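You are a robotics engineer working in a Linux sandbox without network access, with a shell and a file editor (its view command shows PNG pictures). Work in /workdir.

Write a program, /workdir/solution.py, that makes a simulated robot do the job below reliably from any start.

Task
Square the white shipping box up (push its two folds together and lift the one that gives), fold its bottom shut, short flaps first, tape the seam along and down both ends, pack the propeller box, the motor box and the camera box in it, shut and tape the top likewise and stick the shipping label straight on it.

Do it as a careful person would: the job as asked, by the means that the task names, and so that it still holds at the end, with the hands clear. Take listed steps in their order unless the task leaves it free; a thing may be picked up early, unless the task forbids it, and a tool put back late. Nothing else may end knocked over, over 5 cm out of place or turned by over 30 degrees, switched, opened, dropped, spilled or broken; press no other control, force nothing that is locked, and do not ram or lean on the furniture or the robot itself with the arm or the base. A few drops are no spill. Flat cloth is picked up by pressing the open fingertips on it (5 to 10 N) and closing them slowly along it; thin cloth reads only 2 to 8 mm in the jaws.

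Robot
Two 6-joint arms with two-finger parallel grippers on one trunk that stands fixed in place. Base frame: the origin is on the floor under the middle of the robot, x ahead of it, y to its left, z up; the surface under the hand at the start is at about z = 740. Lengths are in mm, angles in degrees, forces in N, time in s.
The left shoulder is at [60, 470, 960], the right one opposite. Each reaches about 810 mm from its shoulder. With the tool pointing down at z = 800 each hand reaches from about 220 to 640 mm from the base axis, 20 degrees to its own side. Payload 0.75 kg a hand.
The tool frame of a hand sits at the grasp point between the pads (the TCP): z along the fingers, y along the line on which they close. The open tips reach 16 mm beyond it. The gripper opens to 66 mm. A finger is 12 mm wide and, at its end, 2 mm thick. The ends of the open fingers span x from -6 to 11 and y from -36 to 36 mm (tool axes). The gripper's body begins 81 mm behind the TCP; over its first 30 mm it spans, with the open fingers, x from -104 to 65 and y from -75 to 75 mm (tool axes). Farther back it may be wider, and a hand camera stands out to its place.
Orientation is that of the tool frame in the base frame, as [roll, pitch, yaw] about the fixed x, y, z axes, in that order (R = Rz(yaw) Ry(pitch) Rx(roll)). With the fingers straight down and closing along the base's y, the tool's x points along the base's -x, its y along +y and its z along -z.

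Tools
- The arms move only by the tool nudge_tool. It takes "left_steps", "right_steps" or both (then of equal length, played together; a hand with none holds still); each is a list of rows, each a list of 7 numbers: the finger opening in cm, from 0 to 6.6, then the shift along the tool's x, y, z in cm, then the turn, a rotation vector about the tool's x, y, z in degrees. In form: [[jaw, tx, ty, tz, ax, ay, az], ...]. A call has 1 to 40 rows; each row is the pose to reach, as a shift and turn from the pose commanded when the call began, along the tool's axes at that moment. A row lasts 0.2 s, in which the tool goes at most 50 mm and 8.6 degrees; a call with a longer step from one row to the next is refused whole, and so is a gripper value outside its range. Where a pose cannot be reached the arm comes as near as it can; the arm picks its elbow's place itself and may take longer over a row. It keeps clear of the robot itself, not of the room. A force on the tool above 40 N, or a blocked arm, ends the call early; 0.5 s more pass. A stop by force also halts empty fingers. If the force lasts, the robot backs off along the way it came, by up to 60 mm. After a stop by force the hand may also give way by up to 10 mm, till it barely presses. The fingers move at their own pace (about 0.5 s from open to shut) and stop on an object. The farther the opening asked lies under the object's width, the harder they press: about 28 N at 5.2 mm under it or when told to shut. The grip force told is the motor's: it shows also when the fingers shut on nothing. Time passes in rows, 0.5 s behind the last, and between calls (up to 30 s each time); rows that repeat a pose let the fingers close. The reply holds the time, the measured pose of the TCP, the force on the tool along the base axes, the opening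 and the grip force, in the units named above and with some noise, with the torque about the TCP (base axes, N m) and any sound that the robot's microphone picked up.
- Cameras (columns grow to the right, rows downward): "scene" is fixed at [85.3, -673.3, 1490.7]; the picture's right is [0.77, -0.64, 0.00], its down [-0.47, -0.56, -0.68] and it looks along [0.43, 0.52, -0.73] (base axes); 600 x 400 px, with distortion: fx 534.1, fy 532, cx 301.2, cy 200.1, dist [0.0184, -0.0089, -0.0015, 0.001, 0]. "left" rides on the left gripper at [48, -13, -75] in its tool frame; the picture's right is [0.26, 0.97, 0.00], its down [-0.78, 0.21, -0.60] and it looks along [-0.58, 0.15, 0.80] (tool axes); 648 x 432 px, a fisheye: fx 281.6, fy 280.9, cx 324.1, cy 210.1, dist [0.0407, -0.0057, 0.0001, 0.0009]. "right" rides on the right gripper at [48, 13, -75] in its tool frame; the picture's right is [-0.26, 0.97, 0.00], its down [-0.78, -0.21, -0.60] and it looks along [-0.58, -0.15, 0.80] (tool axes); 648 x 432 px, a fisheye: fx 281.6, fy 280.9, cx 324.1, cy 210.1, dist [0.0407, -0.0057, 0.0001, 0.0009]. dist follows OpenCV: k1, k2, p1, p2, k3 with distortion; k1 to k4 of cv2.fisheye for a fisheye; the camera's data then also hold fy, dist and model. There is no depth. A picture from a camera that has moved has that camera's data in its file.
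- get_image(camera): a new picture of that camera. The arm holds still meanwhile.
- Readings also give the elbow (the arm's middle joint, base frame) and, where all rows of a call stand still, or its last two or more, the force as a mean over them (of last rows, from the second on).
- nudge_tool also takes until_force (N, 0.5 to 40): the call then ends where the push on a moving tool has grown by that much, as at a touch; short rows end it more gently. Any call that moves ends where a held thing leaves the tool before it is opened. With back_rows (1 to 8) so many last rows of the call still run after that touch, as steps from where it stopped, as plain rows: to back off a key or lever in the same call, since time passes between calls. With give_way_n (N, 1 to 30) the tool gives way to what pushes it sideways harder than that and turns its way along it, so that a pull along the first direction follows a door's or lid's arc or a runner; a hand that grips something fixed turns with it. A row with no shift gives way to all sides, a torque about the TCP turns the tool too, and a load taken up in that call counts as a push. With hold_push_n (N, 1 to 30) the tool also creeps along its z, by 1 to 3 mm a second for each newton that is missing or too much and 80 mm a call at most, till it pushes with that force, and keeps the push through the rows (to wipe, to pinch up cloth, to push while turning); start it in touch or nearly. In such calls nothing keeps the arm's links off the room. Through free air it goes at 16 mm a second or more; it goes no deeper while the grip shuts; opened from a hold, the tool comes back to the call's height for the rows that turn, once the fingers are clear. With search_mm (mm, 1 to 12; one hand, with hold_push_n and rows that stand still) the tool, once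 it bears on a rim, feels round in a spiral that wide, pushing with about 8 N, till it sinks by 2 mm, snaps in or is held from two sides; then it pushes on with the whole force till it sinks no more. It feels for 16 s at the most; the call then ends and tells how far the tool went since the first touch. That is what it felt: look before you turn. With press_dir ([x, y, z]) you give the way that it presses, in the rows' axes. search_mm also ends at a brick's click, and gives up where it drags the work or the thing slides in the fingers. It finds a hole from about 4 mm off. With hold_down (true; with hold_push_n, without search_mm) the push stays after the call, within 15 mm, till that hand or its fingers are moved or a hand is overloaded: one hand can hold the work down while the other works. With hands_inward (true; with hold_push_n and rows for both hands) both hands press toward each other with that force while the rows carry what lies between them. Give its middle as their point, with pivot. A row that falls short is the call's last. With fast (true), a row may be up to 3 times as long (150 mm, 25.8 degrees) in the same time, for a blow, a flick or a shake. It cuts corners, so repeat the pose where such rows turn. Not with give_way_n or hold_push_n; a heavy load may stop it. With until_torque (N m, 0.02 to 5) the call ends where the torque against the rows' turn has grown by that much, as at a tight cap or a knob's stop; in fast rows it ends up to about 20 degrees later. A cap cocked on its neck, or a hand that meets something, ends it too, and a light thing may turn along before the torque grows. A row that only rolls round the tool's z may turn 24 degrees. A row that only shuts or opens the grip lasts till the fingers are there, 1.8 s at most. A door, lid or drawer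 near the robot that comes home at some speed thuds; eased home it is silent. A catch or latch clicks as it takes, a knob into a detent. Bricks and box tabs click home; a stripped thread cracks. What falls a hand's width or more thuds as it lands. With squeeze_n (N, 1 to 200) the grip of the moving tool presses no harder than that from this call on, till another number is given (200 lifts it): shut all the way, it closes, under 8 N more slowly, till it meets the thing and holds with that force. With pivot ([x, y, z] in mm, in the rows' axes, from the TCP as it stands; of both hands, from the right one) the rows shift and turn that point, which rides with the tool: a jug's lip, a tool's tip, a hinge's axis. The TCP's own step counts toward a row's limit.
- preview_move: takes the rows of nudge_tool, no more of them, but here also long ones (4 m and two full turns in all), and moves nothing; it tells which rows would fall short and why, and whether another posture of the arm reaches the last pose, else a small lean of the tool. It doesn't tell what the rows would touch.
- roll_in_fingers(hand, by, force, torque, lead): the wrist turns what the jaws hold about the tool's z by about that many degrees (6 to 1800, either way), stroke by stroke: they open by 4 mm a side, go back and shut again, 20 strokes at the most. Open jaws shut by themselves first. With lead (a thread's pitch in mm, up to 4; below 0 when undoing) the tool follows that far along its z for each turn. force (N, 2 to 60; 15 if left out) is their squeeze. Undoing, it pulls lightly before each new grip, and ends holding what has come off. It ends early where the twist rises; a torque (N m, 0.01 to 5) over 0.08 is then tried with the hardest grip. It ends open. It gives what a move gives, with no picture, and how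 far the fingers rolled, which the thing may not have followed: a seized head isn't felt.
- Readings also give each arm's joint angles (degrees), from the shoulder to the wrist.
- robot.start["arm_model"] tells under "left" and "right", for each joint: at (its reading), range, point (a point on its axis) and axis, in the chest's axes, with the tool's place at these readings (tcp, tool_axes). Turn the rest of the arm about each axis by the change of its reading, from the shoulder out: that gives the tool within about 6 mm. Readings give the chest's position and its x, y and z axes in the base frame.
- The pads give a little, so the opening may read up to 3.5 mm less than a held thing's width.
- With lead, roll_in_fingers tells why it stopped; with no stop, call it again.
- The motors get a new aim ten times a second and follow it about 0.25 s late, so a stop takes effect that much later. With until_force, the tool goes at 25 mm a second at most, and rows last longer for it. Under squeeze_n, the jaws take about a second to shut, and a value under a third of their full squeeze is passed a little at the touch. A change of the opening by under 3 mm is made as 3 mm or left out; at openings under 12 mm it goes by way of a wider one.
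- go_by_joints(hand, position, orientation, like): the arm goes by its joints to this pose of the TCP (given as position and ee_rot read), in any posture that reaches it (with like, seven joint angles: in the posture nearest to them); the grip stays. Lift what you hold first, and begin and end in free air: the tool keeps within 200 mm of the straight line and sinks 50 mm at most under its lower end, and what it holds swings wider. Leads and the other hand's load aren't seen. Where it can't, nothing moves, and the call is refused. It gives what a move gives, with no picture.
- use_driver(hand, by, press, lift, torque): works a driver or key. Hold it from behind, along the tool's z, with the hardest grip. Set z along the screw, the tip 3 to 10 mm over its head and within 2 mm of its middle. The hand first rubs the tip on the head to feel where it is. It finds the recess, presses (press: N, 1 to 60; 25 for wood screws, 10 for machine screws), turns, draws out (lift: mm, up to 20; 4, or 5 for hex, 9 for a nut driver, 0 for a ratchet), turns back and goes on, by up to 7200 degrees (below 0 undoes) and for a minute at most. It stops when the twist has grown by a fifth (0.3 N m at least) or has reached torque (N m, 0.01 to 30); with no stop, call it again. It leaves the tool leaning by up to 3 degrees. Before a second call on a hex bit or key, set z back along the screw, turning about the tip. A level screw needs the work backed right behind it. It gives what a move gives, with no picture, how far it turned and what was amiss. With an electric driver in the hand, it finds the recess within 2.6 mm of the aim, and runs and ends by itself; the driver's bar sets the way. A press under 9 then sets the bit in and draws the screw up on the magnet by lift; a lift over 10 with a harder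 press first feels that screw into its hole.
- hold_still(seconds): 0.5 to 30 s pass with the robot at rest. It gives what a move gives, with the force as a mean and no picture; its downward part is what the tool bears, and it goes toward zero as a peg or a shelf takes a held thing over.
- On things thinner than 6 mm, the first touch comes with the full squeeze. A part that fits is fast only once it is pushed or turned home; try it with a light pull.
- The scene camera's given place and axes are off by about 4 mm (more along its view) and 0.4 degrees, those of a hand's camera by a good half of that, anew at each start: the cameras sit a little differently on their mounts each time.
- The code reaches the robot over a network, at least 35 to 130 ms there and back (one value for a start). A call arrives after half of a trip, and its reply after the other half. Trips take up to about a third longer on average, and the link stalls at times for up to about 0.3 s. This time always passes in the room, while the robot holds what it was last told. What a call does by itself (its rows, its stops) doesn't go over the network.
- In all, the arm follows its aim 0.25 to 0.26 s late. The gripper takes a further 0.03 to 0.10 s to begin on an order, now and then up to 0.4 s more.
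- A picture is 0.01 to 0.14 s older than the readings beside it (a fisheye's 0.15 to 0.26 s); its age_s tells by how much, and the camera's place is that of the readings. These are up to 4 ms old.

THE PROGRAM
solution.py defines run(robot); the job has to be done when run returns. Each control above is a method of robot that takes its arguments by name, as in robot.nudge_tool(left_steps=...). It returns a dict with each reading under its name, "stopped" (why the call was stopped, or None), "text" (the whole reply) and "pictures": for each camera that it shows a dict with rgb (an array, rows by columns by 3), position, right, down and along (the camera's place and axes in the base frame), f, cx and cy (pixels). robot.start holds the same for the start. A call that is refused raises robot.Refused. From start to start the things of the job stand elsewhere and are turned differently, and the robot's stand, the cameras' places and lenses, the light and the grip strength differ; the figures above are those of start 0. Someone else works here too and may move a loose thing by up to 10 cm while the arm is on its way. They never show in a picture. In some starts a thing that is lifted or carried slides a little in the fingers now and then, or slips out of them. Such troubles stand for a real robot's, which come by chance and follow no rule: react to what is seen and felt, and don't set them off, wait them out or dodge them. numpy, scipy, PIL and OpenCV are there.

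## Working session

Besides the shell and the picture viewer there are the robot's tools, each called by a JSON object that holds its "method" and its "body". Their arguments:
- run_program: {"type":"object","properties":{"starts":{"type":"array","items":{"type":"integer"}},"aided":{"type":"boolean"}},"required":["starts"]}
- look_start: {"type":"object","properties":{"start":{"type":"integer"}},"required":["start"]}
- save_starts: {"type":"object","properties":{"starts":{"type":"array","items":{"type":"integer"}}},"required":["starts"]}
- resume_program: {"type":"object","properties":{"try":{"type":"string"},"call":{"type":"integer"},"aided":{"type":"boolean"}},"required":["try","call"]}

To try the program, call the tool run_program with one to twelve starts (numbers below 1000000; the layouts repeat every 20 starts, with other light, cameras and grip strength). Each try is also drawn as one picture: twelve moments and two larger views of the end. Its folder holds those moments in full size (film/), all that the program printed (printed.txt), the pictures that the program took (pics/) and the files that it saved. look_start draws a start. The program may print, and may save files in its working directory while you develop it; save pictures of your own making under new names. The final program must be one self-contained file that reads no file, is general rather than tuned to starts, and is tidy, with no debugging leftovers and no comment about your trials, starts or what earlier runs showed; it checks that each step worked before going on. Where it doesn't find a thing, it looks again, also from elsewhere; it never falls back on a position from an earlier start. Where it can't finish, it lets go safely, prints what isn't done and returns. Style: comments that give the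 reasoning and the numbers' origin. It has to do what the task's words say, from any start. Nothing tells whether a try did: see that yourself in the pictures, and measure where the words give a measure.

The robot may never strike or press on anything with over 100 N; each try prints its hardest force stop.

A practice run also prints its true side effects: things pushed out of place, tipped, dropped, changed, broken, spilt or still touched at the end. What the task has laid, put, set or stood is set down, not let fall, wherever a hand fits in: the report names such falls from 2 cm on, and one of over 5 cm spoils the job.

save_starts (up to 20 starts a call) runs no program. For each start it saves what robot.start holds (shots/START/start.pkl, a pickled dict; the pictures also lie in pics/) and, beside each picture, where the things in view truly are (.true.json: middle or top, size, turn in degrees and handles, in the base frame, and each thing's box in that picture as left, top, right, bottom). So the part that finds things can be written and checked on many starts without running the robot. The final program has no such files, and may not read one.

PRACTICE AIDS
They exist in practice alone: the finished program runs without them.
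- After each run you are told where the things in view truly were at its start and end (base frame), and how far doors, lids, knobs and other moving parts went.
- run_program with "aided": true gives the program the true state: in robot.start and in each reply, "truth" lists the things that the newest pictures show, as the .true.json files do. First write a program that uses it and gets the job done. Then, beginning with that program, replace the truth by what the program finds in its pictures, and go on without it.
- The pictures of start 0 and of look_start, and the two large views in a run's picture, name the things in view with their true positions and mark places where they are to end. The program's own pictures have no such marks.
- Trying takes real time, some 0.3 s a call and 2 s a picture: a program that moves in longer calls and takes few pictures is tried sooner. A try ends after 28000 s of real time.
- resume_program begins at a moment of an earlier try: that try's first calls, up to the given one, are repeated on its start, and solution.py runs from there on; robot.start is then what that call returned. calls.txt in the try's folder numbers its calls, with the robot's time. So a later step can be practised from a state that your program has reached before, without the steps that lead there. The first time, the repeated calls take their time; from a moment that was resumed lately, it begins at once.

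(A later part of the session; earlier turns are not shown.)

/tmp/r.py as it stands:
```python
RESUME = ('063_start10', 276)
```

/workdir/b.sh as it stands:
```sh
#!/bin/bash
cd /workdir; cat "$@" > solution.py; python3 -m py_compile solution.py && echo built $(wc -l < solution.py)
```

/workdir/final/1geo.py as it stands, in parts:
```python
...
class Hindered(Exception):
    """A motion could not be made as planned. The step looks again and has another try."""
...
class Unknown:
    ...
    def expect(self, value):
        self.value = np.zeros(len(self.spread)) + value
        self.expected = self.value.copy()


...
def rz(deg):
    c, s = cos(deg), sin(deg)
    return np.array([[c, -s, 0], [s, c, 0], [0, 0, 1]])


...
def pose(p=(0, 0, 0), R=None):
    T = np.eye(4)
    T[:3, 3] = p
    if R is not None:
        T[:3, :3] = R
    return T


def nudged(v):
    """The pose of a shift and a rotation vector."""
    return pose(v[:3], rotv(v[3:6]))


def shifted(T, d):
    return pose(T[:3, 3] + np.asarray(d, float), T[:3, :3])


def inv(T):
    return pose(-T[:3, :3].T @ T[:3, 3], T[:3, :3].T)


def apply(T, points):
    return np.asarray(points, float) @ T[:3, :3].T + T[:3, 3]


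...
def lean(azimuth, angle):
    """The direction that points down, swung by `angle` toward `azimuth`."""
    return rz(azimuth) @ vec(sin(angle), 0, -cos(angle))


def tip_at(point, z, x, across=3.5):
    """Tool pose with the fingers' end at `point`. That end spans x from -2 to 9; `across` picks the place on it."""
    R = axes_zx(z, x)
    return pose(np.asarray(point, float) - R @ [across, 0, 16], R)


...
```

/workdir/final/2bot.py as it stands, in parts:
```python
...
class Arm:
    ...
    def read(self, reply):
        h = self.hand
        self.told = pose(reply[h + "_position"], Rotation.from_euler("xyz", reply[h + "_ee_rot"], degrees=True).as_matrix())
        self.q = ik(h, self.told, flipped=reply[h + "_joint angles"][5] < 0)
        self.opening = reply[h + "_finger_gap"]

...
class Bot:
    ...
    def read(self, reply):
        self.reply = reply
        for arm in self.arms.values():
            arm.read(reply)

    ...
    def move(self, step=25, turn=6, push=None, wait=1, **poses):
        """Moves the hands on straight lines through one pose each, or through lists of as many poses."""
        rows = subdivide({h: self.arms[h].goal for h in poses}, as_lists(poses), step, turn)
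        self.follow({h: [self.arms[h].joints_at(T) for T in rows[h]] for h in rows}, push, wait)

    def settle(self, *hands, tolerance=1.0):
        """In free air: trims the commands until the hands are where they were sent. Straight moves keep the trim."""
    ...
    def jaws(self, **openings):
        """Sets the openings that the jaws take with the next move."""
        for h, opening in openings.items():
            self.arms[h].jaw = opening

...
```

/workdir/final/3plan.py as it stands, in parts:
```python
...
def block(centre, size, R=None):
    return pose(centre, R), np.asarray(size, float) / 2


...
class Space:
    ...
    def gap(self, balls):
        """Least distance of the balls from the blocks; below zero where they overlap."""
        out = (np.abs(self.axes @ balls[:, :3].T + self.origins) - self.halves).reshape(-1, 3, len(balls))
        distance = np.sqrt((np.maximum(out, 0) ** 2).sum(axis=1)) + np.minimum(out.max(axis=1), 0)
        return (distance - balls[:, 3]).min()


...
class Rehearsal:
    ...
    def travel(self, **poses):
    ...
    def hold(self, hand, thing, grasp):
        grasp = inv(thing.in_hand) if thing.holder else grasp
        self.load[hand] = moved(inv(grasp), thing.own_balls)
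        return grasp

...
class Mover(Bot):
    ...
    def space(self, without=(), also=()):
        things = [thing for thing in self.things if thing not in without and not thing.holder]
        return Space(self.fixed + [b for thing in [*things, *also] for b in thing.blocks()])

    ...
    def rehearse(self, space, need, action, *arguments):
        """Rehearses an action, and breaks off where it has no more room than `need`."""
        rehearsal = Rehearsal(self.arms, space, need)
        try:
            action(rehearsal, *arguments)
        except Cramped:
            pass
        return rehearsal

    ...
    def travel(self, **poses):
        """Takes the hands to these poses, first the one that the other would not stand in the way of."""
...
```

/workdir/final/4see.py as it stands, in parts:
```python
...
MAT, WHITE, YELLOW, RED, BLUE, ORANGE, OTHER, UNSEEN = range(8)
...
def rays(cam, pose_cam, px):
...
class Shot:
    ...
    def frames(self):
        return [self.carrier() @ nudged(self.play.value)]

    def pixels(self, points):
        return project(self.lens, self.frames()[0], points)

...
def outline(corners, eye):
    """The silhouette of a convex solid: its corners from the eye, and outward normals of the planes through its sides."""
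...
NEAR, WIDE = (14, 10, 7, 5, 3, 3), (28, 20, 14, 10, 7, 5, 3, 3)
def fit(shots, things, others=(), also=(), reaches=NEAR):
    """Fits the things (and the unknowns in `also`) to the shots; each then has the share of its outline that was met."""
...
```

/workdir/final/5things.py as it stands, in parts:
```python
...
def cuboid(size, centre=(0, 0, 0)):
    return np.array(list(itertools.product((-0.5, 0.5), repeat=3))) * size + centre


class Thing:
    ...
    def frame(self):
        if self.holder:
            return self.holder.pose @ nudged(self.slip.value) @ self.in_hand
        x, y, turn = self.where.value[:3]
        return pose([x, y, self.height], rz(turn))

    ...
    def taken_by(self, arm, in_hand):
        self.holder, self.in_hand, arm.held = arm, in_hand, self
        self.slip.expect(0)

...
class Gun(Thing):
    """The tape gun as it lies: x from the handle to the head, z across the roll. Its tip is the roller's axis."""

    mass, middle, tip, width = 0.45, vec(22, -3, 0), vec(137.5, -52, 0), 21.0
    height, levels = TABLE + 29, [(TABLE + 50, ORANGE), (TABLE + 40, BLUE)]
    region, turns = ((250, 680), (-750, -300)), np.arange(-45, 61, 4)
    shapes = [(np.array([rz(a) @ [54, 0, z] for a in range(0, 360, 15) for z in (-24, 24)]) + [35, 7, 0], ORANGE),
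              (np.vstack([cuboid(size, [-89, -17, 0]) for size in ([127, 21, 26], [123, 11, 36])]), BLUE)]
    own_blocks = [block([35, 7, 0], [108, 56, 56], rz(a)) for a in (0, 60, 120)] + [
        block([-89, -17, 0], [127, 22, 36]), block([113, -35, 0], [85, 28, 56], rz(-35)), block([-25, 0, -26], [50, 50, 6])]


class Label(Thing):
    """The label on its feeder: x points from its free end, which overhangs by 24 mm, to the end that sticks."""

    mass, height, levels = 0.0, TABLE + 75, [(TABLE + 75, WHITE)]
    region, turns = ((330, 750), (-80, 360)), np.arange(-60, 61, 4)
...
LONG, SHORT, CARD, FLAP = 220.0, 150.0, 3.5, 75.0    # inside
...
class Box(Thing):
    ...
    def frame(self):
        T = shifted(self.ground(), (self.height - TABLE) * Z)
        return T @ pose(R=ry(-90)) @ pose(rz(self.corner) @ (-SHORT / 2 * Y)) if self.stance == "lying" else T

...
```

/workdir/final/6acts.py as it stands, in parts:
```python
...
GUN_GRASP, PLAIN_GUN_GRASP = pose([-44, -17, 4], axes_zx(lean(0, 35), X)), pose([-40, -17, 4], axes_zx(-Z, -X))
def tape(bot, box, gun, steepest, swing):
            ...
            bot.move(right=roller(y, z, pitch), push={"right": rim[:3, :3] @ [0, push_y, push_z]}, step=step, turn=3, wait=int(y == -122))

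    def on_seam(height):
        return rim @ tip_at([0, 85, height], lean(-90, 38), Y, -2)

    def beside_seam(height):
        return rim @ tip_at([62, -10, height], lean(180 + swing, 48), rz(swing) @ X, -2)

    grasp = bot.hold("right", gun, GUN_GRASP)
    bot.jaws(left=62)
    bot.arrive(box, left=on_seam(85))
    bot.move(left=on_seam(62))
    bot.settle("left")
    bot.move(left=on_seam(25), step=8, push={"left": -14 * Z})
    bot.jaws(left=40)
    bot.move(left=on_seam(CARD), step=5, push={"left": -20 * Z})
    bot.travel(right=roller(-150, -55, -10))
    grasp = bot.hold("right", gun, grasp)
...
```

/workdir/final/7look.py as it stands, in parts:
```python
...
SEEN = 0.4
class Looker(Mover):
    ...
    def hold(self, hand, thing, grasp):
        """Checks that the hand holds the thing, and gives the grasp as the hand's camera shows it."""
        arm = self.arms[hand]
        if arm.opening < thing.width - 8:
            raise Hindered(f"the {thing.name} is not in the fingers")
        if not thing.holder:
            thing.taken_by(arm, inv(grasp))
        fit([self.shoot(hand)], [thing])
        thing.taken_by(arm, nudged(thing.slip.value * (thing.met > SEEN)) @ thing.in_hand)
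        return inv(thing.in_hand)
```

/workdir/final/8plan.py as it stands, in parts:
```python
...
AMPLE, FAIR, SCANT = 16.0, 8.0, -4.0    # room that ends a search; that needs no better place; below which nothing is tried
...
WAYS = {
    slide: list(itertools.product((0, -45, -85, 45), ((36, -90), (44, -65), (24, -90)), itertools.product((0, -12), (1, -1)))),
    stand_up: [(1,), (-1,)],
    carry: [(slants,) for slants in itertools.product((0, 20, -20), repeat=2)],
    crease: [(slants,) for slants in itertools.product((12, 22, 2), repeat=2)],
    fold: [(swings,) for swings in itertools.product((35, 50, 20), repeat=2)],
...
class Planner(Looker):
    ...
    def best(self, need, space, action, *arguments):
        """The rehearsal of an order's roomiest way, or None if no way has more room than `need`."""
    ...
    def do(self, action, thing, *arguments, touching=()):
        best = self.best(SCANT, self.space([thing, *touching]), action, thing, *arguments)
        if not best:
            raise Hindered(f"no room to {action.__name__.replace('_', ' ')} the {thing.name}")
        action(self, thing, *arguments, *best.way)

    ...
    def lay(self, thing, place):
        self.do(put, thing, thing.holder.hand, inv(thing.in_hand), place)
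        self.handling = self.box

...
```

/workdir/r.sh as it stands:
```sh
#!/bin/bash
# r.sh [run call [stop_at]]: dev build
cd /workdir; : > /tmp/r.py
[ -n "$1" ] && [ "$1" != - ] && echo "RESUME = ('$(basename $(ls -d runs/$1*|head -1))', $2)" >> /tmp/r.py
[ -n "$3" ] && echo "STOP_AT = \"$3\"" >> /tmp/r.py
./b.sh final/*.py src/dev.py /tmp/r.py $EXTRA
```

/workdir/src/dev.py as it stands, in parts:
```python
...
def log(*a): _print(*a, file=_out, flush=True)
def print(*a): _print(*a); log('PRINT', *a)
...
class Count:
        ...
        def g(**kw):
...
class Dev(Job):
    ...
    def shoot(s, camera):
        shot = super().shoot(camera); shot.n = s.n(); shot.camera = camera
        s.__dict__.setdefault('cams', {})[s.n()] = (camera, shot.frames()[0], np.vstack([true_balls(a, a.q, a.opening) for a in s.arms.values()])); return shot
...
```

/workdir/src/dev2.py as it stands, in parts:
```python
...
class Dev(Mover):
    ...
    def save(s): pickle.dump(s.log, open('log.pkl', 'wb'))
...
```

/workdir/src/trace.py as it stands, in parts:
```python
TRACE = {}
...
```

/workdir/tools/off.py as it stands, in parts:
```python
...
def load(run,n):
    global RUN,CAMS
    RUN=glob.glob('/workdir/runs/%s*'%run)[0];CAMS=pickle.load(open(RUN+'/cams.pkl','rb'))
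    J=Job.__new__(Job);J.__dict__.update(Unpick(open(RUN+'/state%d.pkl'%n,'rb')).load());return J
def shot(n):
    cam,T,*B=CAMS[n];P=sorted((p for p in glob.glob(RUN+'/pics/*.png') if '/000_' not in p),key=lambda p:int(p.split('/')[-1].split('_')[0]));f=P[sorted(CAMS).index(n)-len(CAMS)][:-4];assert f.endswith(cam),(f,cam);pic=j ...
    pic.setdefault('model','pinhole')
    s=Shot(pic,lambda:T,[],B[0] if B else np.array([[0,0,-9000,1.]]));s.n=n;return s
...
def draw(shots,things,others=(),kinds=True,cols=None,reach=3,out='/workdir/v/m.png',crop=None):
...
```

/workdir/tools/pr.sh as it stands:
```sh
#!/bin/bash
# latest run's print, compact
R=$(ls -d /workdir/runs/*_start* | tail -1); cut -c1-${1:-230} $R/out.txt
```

View /workdir/v/m.png

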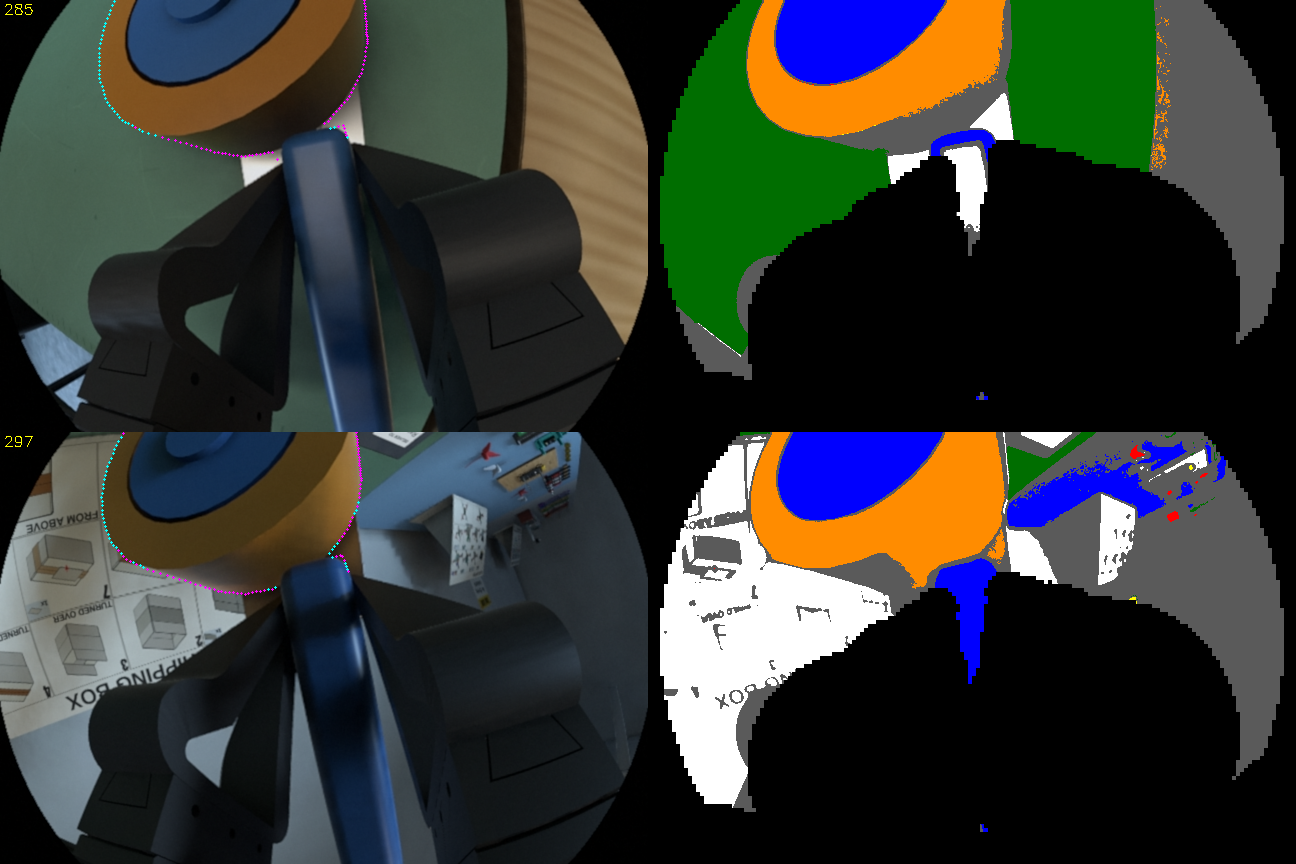

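```bash
cd /workdir; cat > /tmp/o1.py <<'E'
exec(open('/workdir/tools/off.py').read())
from scipy.optimize import least_squares
# hub edge pixels in pictures where the gun lies on the table
data=[]
for run,st,ns,where in (('060',51,(54,63),[413.6,-567.2,10.8]),('063',276,(279,285,354,425),None)):
    J=load(run,st);g=J.gun
    for n in ns:
        if n not in CAMS or CAMS[n][0]!='right': print('no',n);continue
        if n>300: g=load(run,342 if n<400 else 413).gun
        s=shot(n);T=s.frames()[0];G=g.frame()
        c=s.pixels(apply(G,[35,7,24]))[0];B=(s.kind==BLUE).astype(np.uint8)
        cs=[k for k in cv2.findContours(B,cv2.RETR_EXTERNAL,cv2.CHAIN_APPROX_NONE)[0] if len(k)>80]
        k=min(cs,key=lambda k:np.linalg.norm(k[:,0].mean(axis=0)-c))[:,0].astype(float);k=k[k[:,1]>3]
        d=rays(s.lens,T,k)@G[:3,:3];e=apply(inv(G),T[:3,3]);data.append((e,d))
        for z in (24,26,28):
            P=e+d*((z-e[2])/d[:,2:]);r=least_squares(lambda v:np.linalg.norm(P[:,:2]-v[:2],axis=1)-v[2],[35,7,37],loss='soft_l1',f_scale=0.3);print(run,n,z,r.x,'%.2f'%np.abs(r.fun).mean(),e)
E
python3 /tmp/o1.py
cat > /tmp/x.py <<'E'
def tape(bot, box, gun, steepest, swing):
    rim = box.rim(); real = isinstance(bot, Dev)
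    def roller(y, z, pitch): return rim @ pose([0, y, z], np.column_stack([-Z, -Y, -X]) @ rz(pitch)) @ pose(-gun.tip) @ GUN_GRASP
    def roll(rows):
        for y, z, pitch, push_y, push_z, step in rows:
            bot.move(right=roller(y + dy, z, pitch), push={"right": rim[:3, :3] @ [0, push_y, push_z]}, step=step, turn=3, wait=int(y == -122))
    def beside_seam(height): return rim @ tip_at([62, -10, height], lean(180 + swing, 48), rz(swing) @ X, -2)
    def at(): return apply(inv(rim) @ bot.arms['right'].pose @ inv(GUN_GRASP), gun.tip) - [0, dy, 0]
    dy = 0
    bot.jaws(left=30); bot.travel(left=beside_seam(60)); bot.settle('left'); bot.move(left=beside_seam(CARD), step=8, push={"left": -20 * Z})
    if not real: return
    gun.in_hand = inv(GUN_GRASP); bot.box.flaps.expect(90)
    bot.travel(right=roller(40, 70, 45))
    for v, dy in (('A', 0), ('B', 0), ('A', 5), ('B', 5), ('A', -6), ('B', -6)):
        log('VARIANT', v, dy); TRACE['from'] = 200
        roll([(30, 40, 45, 0, 0, 10)]); bot.settle('right')
        roll([(30, 14, 45, 2, -7, 5), (96, 13.7, 55, 2, -7, 6)]); log('   top', *bot.robot.heard); bot.robot.heard = []; TRACE['from'] = 0
        if v == 'A':
            roll([(y, z, 55, *r) for y, z, *r in ((112, 13, 2, -7, 2), (122, 11, 1, -7, 2), (134, 6, 0, 0, 3))]); bot.settle('right')
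            roll([(y, z, 55, *r) for y, z, *r in ((122, 6, -8, 0, 3), (122, -15, -8, -2, 3), (122, -50, -8, -3, 4))])
        else:
            top = at()[2]
            for y in range(100, 140, 4):
                roll([(y, 13.7, 55, 2, -7, 2)])
                if at()[2] < top - 6: break
            y = min(at()[1], 124) - 2
            roll([(y, 4, 55, -8, -2, 3), (y, -15, 55, -8, -2, 3), (y, -50, 55, -8, -3, 4)])
        TRACE['from'] = 200
        roll([(134, -50, 55, 0, 0, 5), (134, -20, 55, 0, 0, 3), (134, 30, 45, 0, 0, 5), (134, 110, 25, 0, 0, 8)]); log('   away', *bot.robot.heard); bot.robot.heard = []
        bot.shoot('scene'); bot.shoot('left')
    raise SystemExit
WAYS[tape] = [(55, 25)]
E
EXTRA="src/trace.py /tmp/x.py" ./r.sh 063 342
```

```text
060 54 24 [34.5  1.5 31.5] 4.00 [-92.   -4.2 155.4]
060 54 26 [32.5  1.4 31. ] 3.94 [-92.   -4.2 155.4]
060 54 28 [30.6  1.3 30.6] 3.88 [-92.   -4.2 155.4]
060 63 24 [31.1  2.8 31.4] 4.80 [-89.   -5.6  79.8]
060 63 26 [26.8  2.5 30.2] 4.63 [-89.   -5.6  79.8]
060 63 28 [22.5  2.1 29.1] 4.46 [-89.   -5.6  79.8]
063 279 24 [36.6  8.1 34. ] 1.82 [-48.4 -28.6 170.1]
063 279 26 [35.4  7.6 33.5] 1.79 [-48.4 -28.6 170.1]
063 279 28 [34.2  7.1 33.1] 1.77 [-48.4 -28.6 170.1]
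063 285 24 [34.6  8.6 35.3] 0.11 [-45.8 -28.3  94. ]
063 285 26 [32.3  7.6 34.3] 0.11 [-45.8 -28.3  94. ]
063 285 28 [30.   6.5 33.3] 0.10 [-45.8 -28.3  94. ]
063 354 24 [34.7  6.8 35.3] 0.12 [-47.2 -27.1  94.5]
063 354 26 [32.4  5.8 34.3] 0.12 [-47.2 -27.1  94.5]
063 354 28 [30.1  4.9 33.3] 0.12 [-47.2 -27.1  94.5]
063 425 24 [36.   7.9 35.4] 0.12 [-45.5 -27.   94.2]
063 425 26 [33.6  6.9 34.4] 0.12 [-45.5 -27.   94.2]
063 425 28 [31.3  6.  33.4] 0.11 [-45.5 -27.   94.2]
built 2279
```

{"method": "resume_program", "body": {"try": "063_start10", "call": 342, "aided": true}}

```text
start 10: the program ran to its end; ended at 848 s after 182 calls; force stops 0; side effects: parcel gun is still touched; picture: runs/065_start10/film.png
truly, at the start (base frame, mm): white shipping box middle [383.0, -180.0, 742.0], turned -90.0 degrees; propeller box middle [393.0, 55.0, 755.0], turned -88.0 degrees; white shipping box inside top [338.0, -180.0, 818.0], turned -90.0 degrees; motor box middle [300.0, 5.0, 760.0], turned -86.0 degrees; camera box middle [284.0, 125.0, 757.0], turned -41.0 degrees; shipping label middle [515.0, 85.0, 815.0], turned -90.0 degrees; white shipping box back wall middle [383.0, -330.0, 751.0], turned to 178.0 degrees (shut 90.0, open 0.0); white shipping box back bottom flap middle [294.0, -330.0, 751.0], turned to 0.0 degrees (shut 90.0, open 0.0); white shipping box back top flap middle [472.0, -330.0, 751.0], turned to 0.0 degrees (shut 90.0, open 0.0); white shipping box left wall middle [383.0, -145.0, 748.0], turned to 2.0 degrees (shut 90.0, open 0.0); white shipping box front bottom flap middle [294.0, -180.0, 742.0], turned to 0.0 degrees (shut 90.0, open 0.0); white shipping box front top flap middle [472.0, -180.0, 742.0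], turned to 0.0 degrees (shut 90.0, open 0.0); white shipping box left bottom flap middle [298.0, -145.0, 748.0], turned to 0.0 degrees (shut 90.0, open 0.0); white shipping box left top flap middle [468.0, -145.0, 748.0], turned to 0.0 degrees (shut 90.0, open 0.0); blue tape gun middle [419.0, -566.0, 769.0], turned 10.0 degrees; label feeder middle [541.0, 85.0, 777.0], turned -90.0 degrees
truly, at the end (base frame, mm): white shipping box middle [310.0, -142.0, 866.0], turned -47.0 degrees; propeller box middle [315.0, 284.0, 755.0], turned 1.0 degrees; motor box middle [452.0, 283.0, 760.0], turned 0.0 degrees; camera box middle [393.0, 202.0, 757.0], turned 1.0 degrees; shipping label middle [515.0, 85.0, 815.0], turned -90.0 degrees; white shipping box back wall middle [427.0, -42.0, 866.0], turned to 92.5 degrees (shut 90.0, open 0.0); blue tape gun middle [265.0, 51.0, 1164.0], turned -17.0 degrees; white shipping box back bottom flap middle [399.0, -68.0, 917.0], turned to 89.6 degrees (shut 90.0, open 0.0); white shipping box left bottom flap middle [317.0, -39.0, 913.0], turned to 89.7 degrees (shut 90.0, open 0.0); white shipping box left wall middle [293.0, -10.0, 866.0], turned to 87.5 degrees (shut 90.0, open 0.0); white shipping box back top flap middle [427.0, -42.0, 778.0], turned to -0.5 degrees (shut 90.0, open 0.0); white shipping box front bottom flap middle [338.0, -116.0, 917.0], turned to 89.8 degrees (shut 90.0, open 0.0); white shipping box left top flap middle [293.0, -10.0, 782.0], turned to 0.0 degrees (shut 90.0, open 0.0); label feeder middle [541.0, 85.0, 777.0], turned -90.0 degrees; white shipping box front top flap middle [311.0, -141.0, 778.0], turned to 1.2 degrees (shut 90.0, open 0.0); leaflet middle [774.0, -245.0, 873.0],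 turned -90.0 degrees
truly, parts that move: white shipping box back wall turns from 90 (shut) to 0 (open) degrees: 178 at the start, 92.5 to 178 on the way, 92.5 at the end; white shipping box back bottom flap turns from 90 (shut) to 0 (open) degrees: 0 at the start, 0 to 90.4 on the way, 89.6 at the end; white shipping box back top flap turns from 90 (shut) to 0 (open) degrees: 0 at the start, -6.8 to 0.8 on the way, -0.5 at the end; white shipping box left wall turns from 90 (shut) to 0 (open) degrees: 2 at the start, 2 to 87.5 on the way, 87.5 at the end; white shipping box front bottom flap turns from 90 (shut) to 0 (open) degrees: 0 at the start, 0 to 90.3 on the way, 89.8 at the end; white shipping box front top flap turns from 90 (shut) to 0 (open) degrees: 0 at the start, 0 to 3.2 on the way, 1.2 at the end; white shipping box left bottom flap turns from 90 (shut) to 0 (open) degrees: 0 at the start, 0 to 94.4 on the way, 89.7 at the end; white shipping box left top flap turns from 90 (shut) to 0 (open) degrees: 0 at the start, 0 to 0 on the way, 0 at the end
```

```bash
cd /workdir; tools/pr.sh 200 | sed 's/ fresh//; s/  */ /g'
```

```text
STEP 342 tape the bottom t=0 cpu=0
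 342 pick tape g room 48 ()
 347 arrive tape gun [ 400.7 -698.6 769. ] 20.5 met 0.37 | off [-6.3 -0.6 0. ] yaw 19.0 tilt 0
 353 hold tape gun [ 400.8 -698.4 769. ] 20.3 met 0.32 | off [-5.2 -1.4 0. ] yaw 19.0 tilt 0 grasp moved [0. 0. 0.] [0. 0. 0.] gap 22.0
 354 tape shippi room 69 (55, 25)
VARIANT A 0
 top
 368 goal [ 0. 112. 13.] read [ 0.7 102.3 17.1] true [ 39.2 105.3 16.7] twist [-0. -5.1 11.7] F [-12. -16. -4.] box [0. 0. 0.] 90
 370 goal [ -0. 122. 11.] read [ 0.6 116.4 12.3] true [ 38.7 118.2 12.7] twist [-0.5 -5.1 11.6] F [-12. -15. -4.] box [0. 0. 0.] 90
 372 goal [ 0. 134. 6.] read [ 1.4 123. 9.5] true [ 41.3 125.8 8.7] twist [-0. -5.2 12.1] F [-14. -17. -8.] box [0. 0. 0.] 90
 376 goal [ 0. 122. 6.] read [ 4.7 106.4 16.6] true [ 42.7 108. 16.8] twist [-0.5 -5. 11.6] F [15. 18. -1.] box [0. 0. 0.] 90
 378 goal [ 0. 122. -15.] read [ 7.7 100.8 10.8] true [ 47.8 100. 15.8] twist [-2.3 -4.7 12.3] F [3. 5. 9.] box [0. 0. 0.] 90
 380 goal [ 0. 122. -50.] read [13.5 97.5 -4.9] true [59.3 90.4 14.2] twist [-7.4 -4.9 14.4] F [ 4. 7. 14.] box [0. 0. 0.] 90
 away
VARIANT B 0
 top
 396 goal [ -0. 100. 13.7] read [-1.4 88.3 9. ] true [59.5 92.2 14.9] twist [-2. -8.4 19.3] F [-8. -9. 1.] box [0. 0. 0.] 90
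 398 goal [ -0. 104. 13.7] read [-1.2 90.9 9. ] true [58.2 92.9 16.8] twist [-2.8 -8.1 19. ] F [-11. -13. 0.] box [0. 0. 0.] 90
 400 goal [ -0. 108. 13.7] read [-1.3 95.3 9.1] true [59.6 97.8 16.7] twist [-2.7 -8.3 19.5] F [-12. -14. -1.] box [0. 0. 0.] 90
 402 goal [ 0. 112. 13.7] read [-0.6 99.3 9. ] true [ 58.7 101.4 16.8] twist [-2.8 -8.1 18.9] F [-11. -15. -0.] box [0. 0. 0.] 90
 404 goal [ 0. 116. 13.7] read [ -0.5 103.7 8.9] true [ 59. 105.7 16.8] twist [-2.9 -8.1 19. ] F [-11. -15. -1.] box [0. 0. 0.] 90
 406 goal [ -0. 120. 13.7] read [ -0.7 108. 9.2] true [ 60.3 110.6 16.7] twist [-2.7 -8.4 19.6] F [-13. -16. -1.] box [0. 0. 0.] 90
 408 goal [ -0. 124. 13.7] read [ -2.7 120.1 2.9] true [ 58.3 124.5 9. ] twist [-1.9 -8.8 19.4] F [-12. -14. -3.] box [-7. 2. 0.] 90
 410 goal [ -0. 118.1 4. ] read [ 1.2 112.8 6. ] true [ 61.2 119.3 12.1] twist [-1.6 -8.6 19.2] F [11. 24. 2.] box [-7. 2. 0.] 90
 412 goal [ 0. 118.1 -15. ] read [ 7.3 112.1 3.8] true [ 69.1 122.9 9.3] twist [-1.1 -8.2 20.2] F [ 3. 18. 13.] box [-7. 2. 0.] 90
 414 goal [ 0. 118.1 -50. ] read [ 11.4 117.5 -7.4] true [ 72.7 122.1 9.8] twist [-5.6 -8. 19.8] F [-2. 22. 23.] box [-4. 2. 0.] 90
 away
VARIANT A 5
 top
 428 goal [ -0. 117. 13.] read [ -4. 124.7 3. ] true [ 54.8 132.7 7.1] twist [-0.6 -8.9 18.4] F [-12. -17. -7.] box [-8. 3. 0.] 90
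 430 goal [ 0. 127. 11.] read [ -4.4 131.3 1.8] true [ 52.5 139.1 5.1] twist [-0.4 -8.6 18. ] F [-14. -18. -7.] box [-8. 3. 0.] 90
 432 goal [ 0. 139. 6.] read [ -1.6 138.3 4.7] true [ 55.5 147.9 7.9] twist [-0.2 -8.5 18.4] F [-13. -18. -6.] box [-8. 3. 0.] 90
 439 goal [ 0. 127. 6.] read [ 3.9 113. 9.1] true [ 62.5 121.7 12.1] twist [-0.5 -8.2 18.8] F [16. 20. -4.] box [-8. 3. 0.] 90
 441 goal [ 0. 127. -15.] read [ 3.1 122.4 -14.1] true [ 60.9 130.5 -9.9] twist [-0.9 -8.3 18.6] F [2. 4. 1.] box [-9. 3. 0.] 90
 443 goal [ -0. 127. -50.] read [ 1.2 122.7 -53.4] true [ 60.5 132.2 -50. ] twist [-0.1 -8.7 18.8] F [2. 6. 0.] box [-9. 3. 0.] 90
 away
VARIANT B 5
 top
 458 goal [ 0. 105. 13.7] read [ -3.1 112.6 6.5] true [ 56.8 124. 11.3] twist [-0.2 -9.2 19.2] F [-11. -15. -5.] box [-9. 3. 0.] 90
 460 goal [ 0. 109. 13.7] read [ -3.5 116.1 4.8] true [ 57. 126.8 8.3] twist [-0.2 -9.3 19.3] F [-13. -15. -6.] box [-9. 3. 0.] 90
 462 goal [ 0. 114.1 4. ] read [ 2.2 101.6 12.4] true [ 62. 110.7 16.2] twist [-0.6 -8.2 19.4] F [-13. -14. -4.] box [-9. 3. 0.] 90
 464 goal [ 0. 114.1 -15. ] read [ 7.1 96.8 7.6] true [ 67. 106.4 15. ] twist [-1.7 -7.7 19.8] F [2. 5. 8.] box [-9. 3. 0.] 90
 466 goal [ 0. 114.1 -50. ] read [ 12.8 93.5 -17.3] true [72.6 91.5 3. ] twist [-7.3 -7.1 19.4] F [ 3. 5. 12.] box [-9. 3. 0.] 90
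 away
VARIANT A -6
 top
 482 goal [ -0. 106. 13.] read [ 0.2 109.1 13. ] true [ 46.7 109.7 17.6] twist [-2.1 -6.7 14.4] F [-12. -16. -3.] box [-27. 2. 0.] 90
 484 goal [ 0. 116. 11.] read [ 1.4 116.8 12.6] true [ 45.8 116.3 16.8] twist [-2.1 -6.2 13.6] F [-11. -16. -3.] box [-27. 2. 0.] 90
 486 goal [ -0. 128. 6.] read [ 1.7 129.6 7.1] true [ 46.4 130.9 9.9] twist [-1.6 -6.5 14. ] F [-13. -18. -8.] box [-27. 2. 0.] 90
 490 goal [ -0. 116. 6.] read [ 3.6 102.4 8.8] true [ 49.3 102.5 10.9] twist [-1.3 -6.2 14.3] F [15. 18. -4.] box [-27. 2. 0.] 90
 492 goal [ -0. 116. -15.] read [ 0.7 104.7 -15.9] true [ 45.3 105.5 -15.1] twist [-1. -6.1 13.9] F [2. 3. 1.] box [-27. 2. 0.] 90
 494 goal [ 0. 116. -50.] read [ -0. 104.7 -52.3] true [ 45.6 105.4 -51.2] twist [-1.1 -6.3 14.2] F [2. 4. 0.] box [-26. -18. 0.] 90
 away
VARIANT B -6
 top
 510 goal [-0. 94. 13.7] read [ -3.7 100.2 6.3] true [ 36.4 100.4 8.4] twist [-1.6 -5.7 12. ] F [-11. -14. -5.] box [-27. -19. 0.] 90
 512 goal [-0. 98. 13.7] read [ -3.8 103.8 3.2] true [ 36.7 103.6 4.6] twist [-1.3 -5.9 12.2] F [-12. -15. -7.] box [-27. -19. 0.] 90
 514 goal [ -0. 101.8 4. ] read [ 3.2 91.4 3.2] true [43.8 89.4 5.7] twist [-1.6 -5.4 12.3] F [1. 2. 0.] box [-27. -19. 0.] 90
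 516 goal [ 0. 101.8 -15. ] read [ 0.6 90. -16.3] true [ 40.2 87.7 -14.5] twist [-1.5 -5.3 12.1] F [2. 3. 1.] box [-27. -19. 0.] 90
 518 goal [ 0. 101.8 -50. ] read [ 0.8 91. -52.7] true [ 36.8 89. -55.4] twist [ 0. -4.8 10.7] F [2. 3. 1.] box [-28. -30. 0.] 90
 away
END 524 t=848 cpu=2
```

```bash
cd /workdir; python3 - <<'E'
s=open('final/5things.py').read()
a=s.index("    shapes = [(np.array([rz(a) @ [54, 0, z]");b=s.index("    own_blocks = [block([35, 7, 0]")
s=s[:a]+'''    roll, hub = (np.array([rz(a) @ [r, 0, z] for a in range(0, 360, 10) for z in zs]) + [35, 7, 0] for r, zs in ((54, (-24, 24)), (35.6, (23.9, 24))))
    handle = np.vstack([cuboid(size, [-89, -17, 0]) for size in ([127, 21, 26], [123, 11, 36])])
'''+s[b:]
s=s.replace('''block([-25, 0, -26], [50, 50, 6])]
''','''block([-25, 0, -26], [50, 50, 6])]

    @property
    def shapes(self):
        """From as near as the holding hand's camera is, only the hub has a clear outline."""
        return [(self.hub, BLUE)] if self.holder else [(self.roll, ORANGE), (self.handle, BLUE)]
''')
open('final/5things.py','w').write(s)
s=open('final/7look.py').read()
s=s.replace('''        fit([self.shoot(hand)], [thing])
        thing.taken_by(arm, nudged(thing.slip.value * (thing.met > SEEN)) @ thing.in_hand)
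''','''        shot = self.shoot(hand)
        for droop in (0, -12, 12, -24, 24):
            thing.slip.expect([0, 0, 0, 0, droop, 0])
            fit([shot], [thing], reaches=WIDE)
            if thing.met > 0.5:
                break
        thing.taken_by(arm, nudged(thing.slip.value * (thing.met > 0.5)) @ thing.in_hand)
''')
open('final/7look.py','w').write(s)
s=open('final/8plan.py').read()
s=s.replace('''        self.do(put, thing, thing.holder.hand, inv(thing.in_hand), place)
''','''        """A thing that has turned in the fingers may have to be laid down farther from the robot."""
        order = put, thing, thing.holder.hand, inv(thing.in_hand)
        places = (shifted(place, x * X) for x in (0, 30, 60, 90))
        self.do(*order, next((T for T in places if self.best(SCANT, self.space(), *order, T)), place))
''')
open('final/8plan.py','w').write(s)
E
cat > /tmp/o1.py <<'E'
exec(open('/workdir/tools/off.py').read())
class A: pass
out=[]
for run,st,ns,G in (('060',51,(63,65,67),PLAIN_GUN_GRASP),('063',276,(285,287,297,327,330,354,356,369,398,401,506,538,580,608),GUN_GRASP)):
  J=load(run,st);g=J.gun
  for n in ns:
    s=shot(n);a=A();a.pose=s.frames()[0]@inv(J.mounts['right']@nudged(J.seats['right'].value));g.taken_by(a,inv(G));fit([s],[g],reaches=WIDE);print(n,g.slip.value,g.slip.doubt,'%.2f'%g.met,'roller',apply(G@nudged(g.slip.value)@inv(G),g.tip)-g.tip)
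    if n in(65,297): draw([s],[g]);out.append(np.array(Image.open('/workdir/v/m.png')))
Image.fromarray(np.vstack(out)).save('/workdir/v/m.png')
E
python3 /tmp/o1.py
```

```text
63 [ 0.2  0.3  0.4 -0.8  0.1 -0.9] [4.3 1.3 3.  0.6 0.7 1.1] 0.38 roller [ 0.3  3.1 -1.1]
65 [-0.5  0.6  2.6 -1.2  0.3 -1.1] [4.4 1.3 3.2 0.8 0.8 1.2] 0.32 roller [ 1.1  4.1 -4.3]
67 [-1.2  0.5  3.  -0.4  0.4 -1.1] [4.4 1.3 3.2 0.9 0.8 1.2] 0.27 roller [ 1.8  4.1 -4.5]
285 [-2.7  0.3  0.5 -0.6  2.6  0.7] [0.8 1.3 2.5 1.4 0.7 0.8] 0.63 roller [-2.6 -3.1  6.5]
287 [-2.4 -0.  -1.2 -0.5 -0.5 -0.6] [0.8 1.2 2.  1.2 0.6 0.8] 0.68 roller [-2.6  0.6 -1.4]
297 [-2.1  0.  -3.3 -0.7 -2.3 -0.9] [0.8 1.2 2.  1.2 0.5 0.7] 0.73 roller [-3.7  1.  -5. ]
327 [-0.6 -0.2 -1.1  0.3 -2.4 -0.4] [2.2 1.4 4.  1.7 1.4 1.7] 0.64 roller [-1.1  1.8 -7.2]
330 [-1.7  0.  -0.7 -0.8 -0.4 -0.4] [0.8 1.2 2.1 1.3 0.6 0.8] 0.67 roller [-1.8 -0.4 -1.1]
354 [-2.6  0.2  1.3 -0.5  3.   0.5] [0.8 1.3 2.5 1.4 0.7 0.8] 0.62 roller [-1.8 -2.3  7. ]
356 [-2.2  0.1 -0.4 -0.5 -0.5 -0.8] [0.8 1.3 2.2 1.3 0.6 0.8] 0.64 roller [-1.9  1.  -2. ]
369 [-1.8  0.1 -3.1 -0.9 -2.4 -1. ] [0.8 1.2 1.9 1.1 0.5 0.7] 0.75 roller [-3.4  0.6 -5.4]
398 [-0.4 -0.1 -1.1  0.3 -2.5 -0.3] [2.2 1.4 4.1 1.7 1.5 1.7] 0.61 roller [-1.1  1.5 -7.3]
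401 [-1.3  0.   0.  -0.7 -0.1 -0.4] [0.8 1.2 2.1 1.3 0.7 0.8] 0.61 roller [-1.1 -0.4 -0.5]
506 [ 3.4  0.  -0.2 -1.4 -2.  -0.8] [0.8 1.3 2.6 1.4 0.7 0.8] 0.72 roller [ 2.3 -0.8 -3.1]
538 [ 4.8  0.   0.1  0.  -2.8  0.4] [2.1 1.4 4.1 1.8 1.5 1.7] 0.56 roller [ 3.4 -0.8 -6.2]
580 [-3.2  0.  -2.  -0.3 -0.7 -0.6] [0.8 1.2 1.7 1.1 0.5 0.7] 0.76 roller [-3.6  1.  -2.1]
608 [ 0.5 -0.1 -0.5  0.1 -1.5 -0.1] [2.3 1.4 4.1 1.7 1.7 1.6] 0.61 roller [-0.   0.4 -4.2]
```

View /workdir/v/m.png

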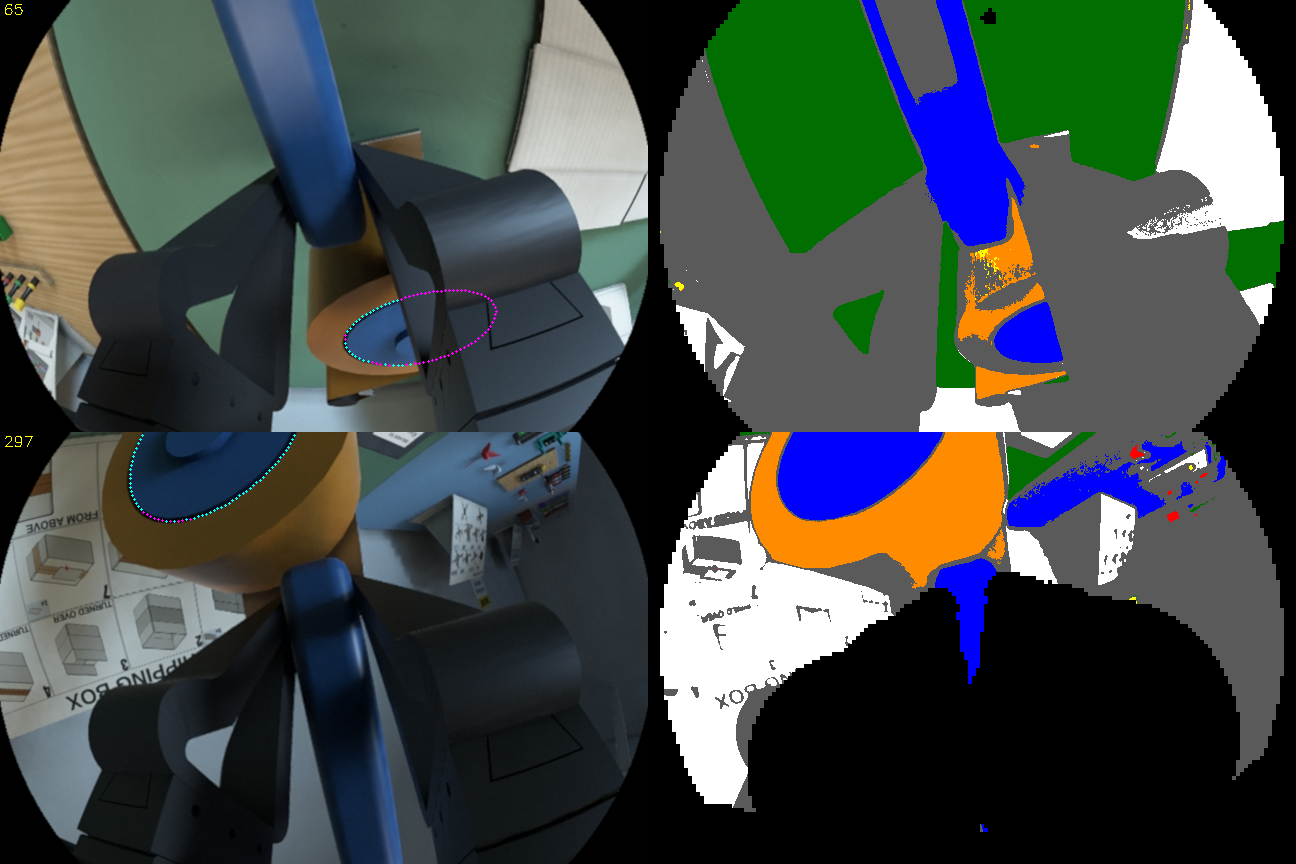

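```bash
cd /workdir; python3 - <<'E'
s=open('final/5things.py').read()
s=s.replace('''"""From as near as the holding hand's camera is, only the hub has a clear outline."""
        return [(self.hub, BLUE)] if self.holder else [(self.roll, ORANGE), (self.handle, BLUE)]''','''"""From as near as the holding hand's camera is, the hub has a clearer outline than the roll."""
        return [(self.hub, BLUE) if self.holder else (self.roll, ORANGE), (self.handle, BLUE)]''')
open('final/5things.py','w').write(s)
s=open('final/6acts.py').read()
s=s.replace('''    grasp = bot.hold("right", gun, GUN_GRASP)
    bot.jaws(left=62)''','''    def checked_grasp():
        held = bot.hold("right", gun, GUN_GRASP)
        if (np.array(gap(held, GUN_GRASP)) > [10, 7]).any():
            raise Hindered("the tape gun has slid in the fingers")
        return held

    grasp = checked_grasp()
    bot.jaws(left=62)''')
s=s.replace('''    grasp = bot.hold("right", gun, GUN_GRASP)
    bot.move(right=roller(-150, -55, -10))''','''    grasp = checked_grasp()
    bot.move(right=roller(-150, -55, -10))''')
open('final/6acts.py','w').write(s)
s=open('final/3plan.py').read()
s=s.replace("    except Cramped:\n            pass","    except Cramped:\n            pass")
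open('final/3plan.py','w').write(s)
s=open('/tmp/x.py').read()
s=s.replace("@ pose(-gun.tip) @ GUN_GRASP","@ pose(-gun.tip) @ inv(gun.in_hand)").replace("@ inv(GUN_GRASP), gun.tip)","@ gun.in_hand, gun.tip)").replace("gun.in_hand = inv(GUN_GRASP); ","")
s=s.replace("        roll([(30, 40, 45, 0, 0, 10)]);","        bot.hold('right', gun, GUN_GRASP); roll([(30, 40, 45, 0, 0, 10)]);")
open('/tmp/x.py','w').write(s)
E
python3 /tmp/o1.py | cut -c1-130 | head -8; EXTRA="src/trace.py /tmp/x.py" ./r.sh 063 413
```

```text
63 [ 3.2  0.6 -0.6  0.6  0.1  0.8] [0.8 0.7 0.7 0.6 0.2 0.2] 0.48 roller [-3.7 -1.9  0.5]
65 [ 2.7  0.6 -0.3  1.   1.3  0.3] [0.8 0.7 0.7 0.7 0.2 0.2] 0.46 roller [-3.  -0.3 -3. ]
67 [1.7 0.6 0.2 0.3 1.5 0.1] [1.  0.7 0.9 0.5 0.3 0.2] 0.38 roller [-2.   0.2 -4.5]
285 [-2.7  0.3  8.9  2.   4.5 -0.9] [0.7 0.8 1.  0.6 0.8 0.4] 0.54 roller [3.8 5.6 4.9]
287 [-2.6 -0.7  9.5  3.3  1.1 -1.9] [0.7 0.7 1.  0.6 0.6 0.3] 0.62 roller [ 5.2 11.7 -6.6]
297 [-1.8  0.4  1.3  2.5 -2.5 -1.2] [0.7 0.7 1.1 0.6 0.5 0.3] 0.62 roller [  0.2   7.5 -10.9]
327 [-0.6 -0.2 -1.1  0.3 -2.4 -0.4] [2.2 1.4 4.  1.7 1.4 1.7] 0.62 roller [-1.1  1.8 -7.2]
330 [-1.8 -0.6  8.   1.8  1.1 -1.7] [0.7 0.8 1.1 0.6 0.6 0.3] 0.52 roller [ 4.5  8.2 -4.3]
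built 2298
```

{"method": "resume_program", "body": {"try": "063_start10", "call": 413, "aided": true}}

```text
start 10: the program ran to its end; ended at 1002 s after 208 calls; force stops 1, the hardest at 40 N; side effects: parcel back bottom is still touched; parcel gun is still touched; picture: runs/066_start10/film.png
truly, at the start (base frame, mm): white shipping box middle [383.0, -180.0, 742.0], turned -90.0 degrees; propeller box middle [393.0, 55.0, 755.0], turned -88.0 degrees; white shipping box inside top [338.0, -180.0, 818.0], turned -90.0 degrees; motor box middle [300.0, 5.0, 760.0], turned -86.0 degrees; camera box middle [284.0, 125.0, 757.0], turned -41.0 degrees; shipping label middle [515.0, 85.0, 815.0], turned -90.0 degrees; white shipping box back wall middle [383.0, -330.0, 751.0], turned to 178.0 degrees (shut 90.0, open 0.0); white shipping box back bottom flap middle [294.0, -330.0, 751.0], turned to 0.0 degrees (shut 90.0, open 0.0); white shipping box back top flap middle [472.0, -330.0, 751.0], turned to 0.0 degrees (shut 90.0, open 0.0); white shipping box left wall middle [383.0, -145.0, 748.0], turned to 2.0 degrees (shut 90.0, open 0.0); white shipping box front bottom flap middle [294.0, -180.0, 742.0], turned to 0.0 degrees (shut 90.0, open 0.0); white shipping box front top flap middle [472.0, -180.0, 742.0], turned to 0.0 degrees (shut 90.0, open 0.0); white shipping box left bottom flap middle [298.0, -145.0, 748.0], turned to 0.0 degrees (shut 90.0, open 0.0); white shipping box left top flap middle [468.0, -145.0, 748.0], turned to 0.0 degrees (shut 90.0, open 0.0); blue tape gun middle [419.0, -566.0, 769.0], turned 10.0 degrees; label feeder middle [541.0, 85.0, 777.0], turned -90.0 degrees
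truly, at the end (base frame, mm): white shipping box middle [304.0, -106.0, 866.0], turned -43.0 degrees; propeller box middle [315.0, 284.0, 755.0], turned 1.0 degrees; white shipping box inside top [356.0, -50.0, 911.0], turned -43.0 degrees; motor box middle [452.0, 283.0, 760.0], turned 0.0 degrees; camera box middle [393.0, 202.0, 757.0], turned 1.0 degrees; shipping label middle [515.0, 85.0, 815.0], turned -90.0 degrees; white shipping box back bottom flap middle [387.0, -26.0, 917.0], turned to 90.3 degrees (shut 90.0, open 0.0); white shipping box back wall middle [413.0, 2.0, 866.0], turned to 92.6 degrees (shut 90.0, open 0.0); blue tape gun middle [248.0, 45.0, 1164.0], turned -45.0 degrees; white shipping box left bottom flap middle [304.0, -3.0, 913.0], turned to 90.0 degrees (shut 90.0, open 0.0); white shipping box front bottom flap middle [330.0, -78.0, 917.0], turned to 89.8 degrees (shut 90.0, open 0.0); white shipping box right wall middle [441.0, -128.0, 866.0], turned to 87.4 degrees (shut 90.0, open 0.0); white shipping box left wall middle [277.0, 24.0, 866.0], turned to 87.4 degrees (shut 90.0, open 0.0); white shipping box back top flap middle [414.0, 3.0, 778.0], turned to -2.0 degrees (shut 90.0, open 0.0); white shipping box left top flap middle [277.0, 24.0, 781.0], turned to 0.0 degrees (shut 90.0, open 0.0); white shipping box front top flap middle [305.0, -105.0, 778.0], turned to 2.7 degrees (shut 90.0, open 0.0)
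truly, parts that move: white shipping box back wall turns from 90 (shut) to 0 (open) degrees: 178 at the start, 92.6 to 178 on the way, 92.6 at the end; white shipping box back bottom flap turns from 90 (shut) to 0 (open) degrees: 0 at the start, 0 to 90.4 on the way, 90.3 at the end; white shipping box back top flap turns from 90 (shut) to 0 (open) degrees: 0 at the start, -2.2 to 0 on the way, -2 at the end; white shipping box left wall turns from 90 (shut) to 0 (open) degrees: 2 at the start, 2 to 87.4 on the way, 87.4 at the end; white shipping box front bottom flap turns from 90 (shut) to 0 (open) degrees: 0 at the start, 0 to 90.3 on the way, 89.8 at the end; white shipping box front top flap turns from 90 (shut) to 0 (open) degrees: 0 at the start, 0 to 3.5 on the way, 2.7 at the end; white shipping box left bottom flap turns from 90 (shut) to 0 (open) degrees: 0 at the start, 0 to 90.3 on the way, 90 at the end; white shipping box left top flap turns from 90 (shut) to 0 (open) degrees: 0 at the start, 0 to 0 on the way, 0 at the end
```

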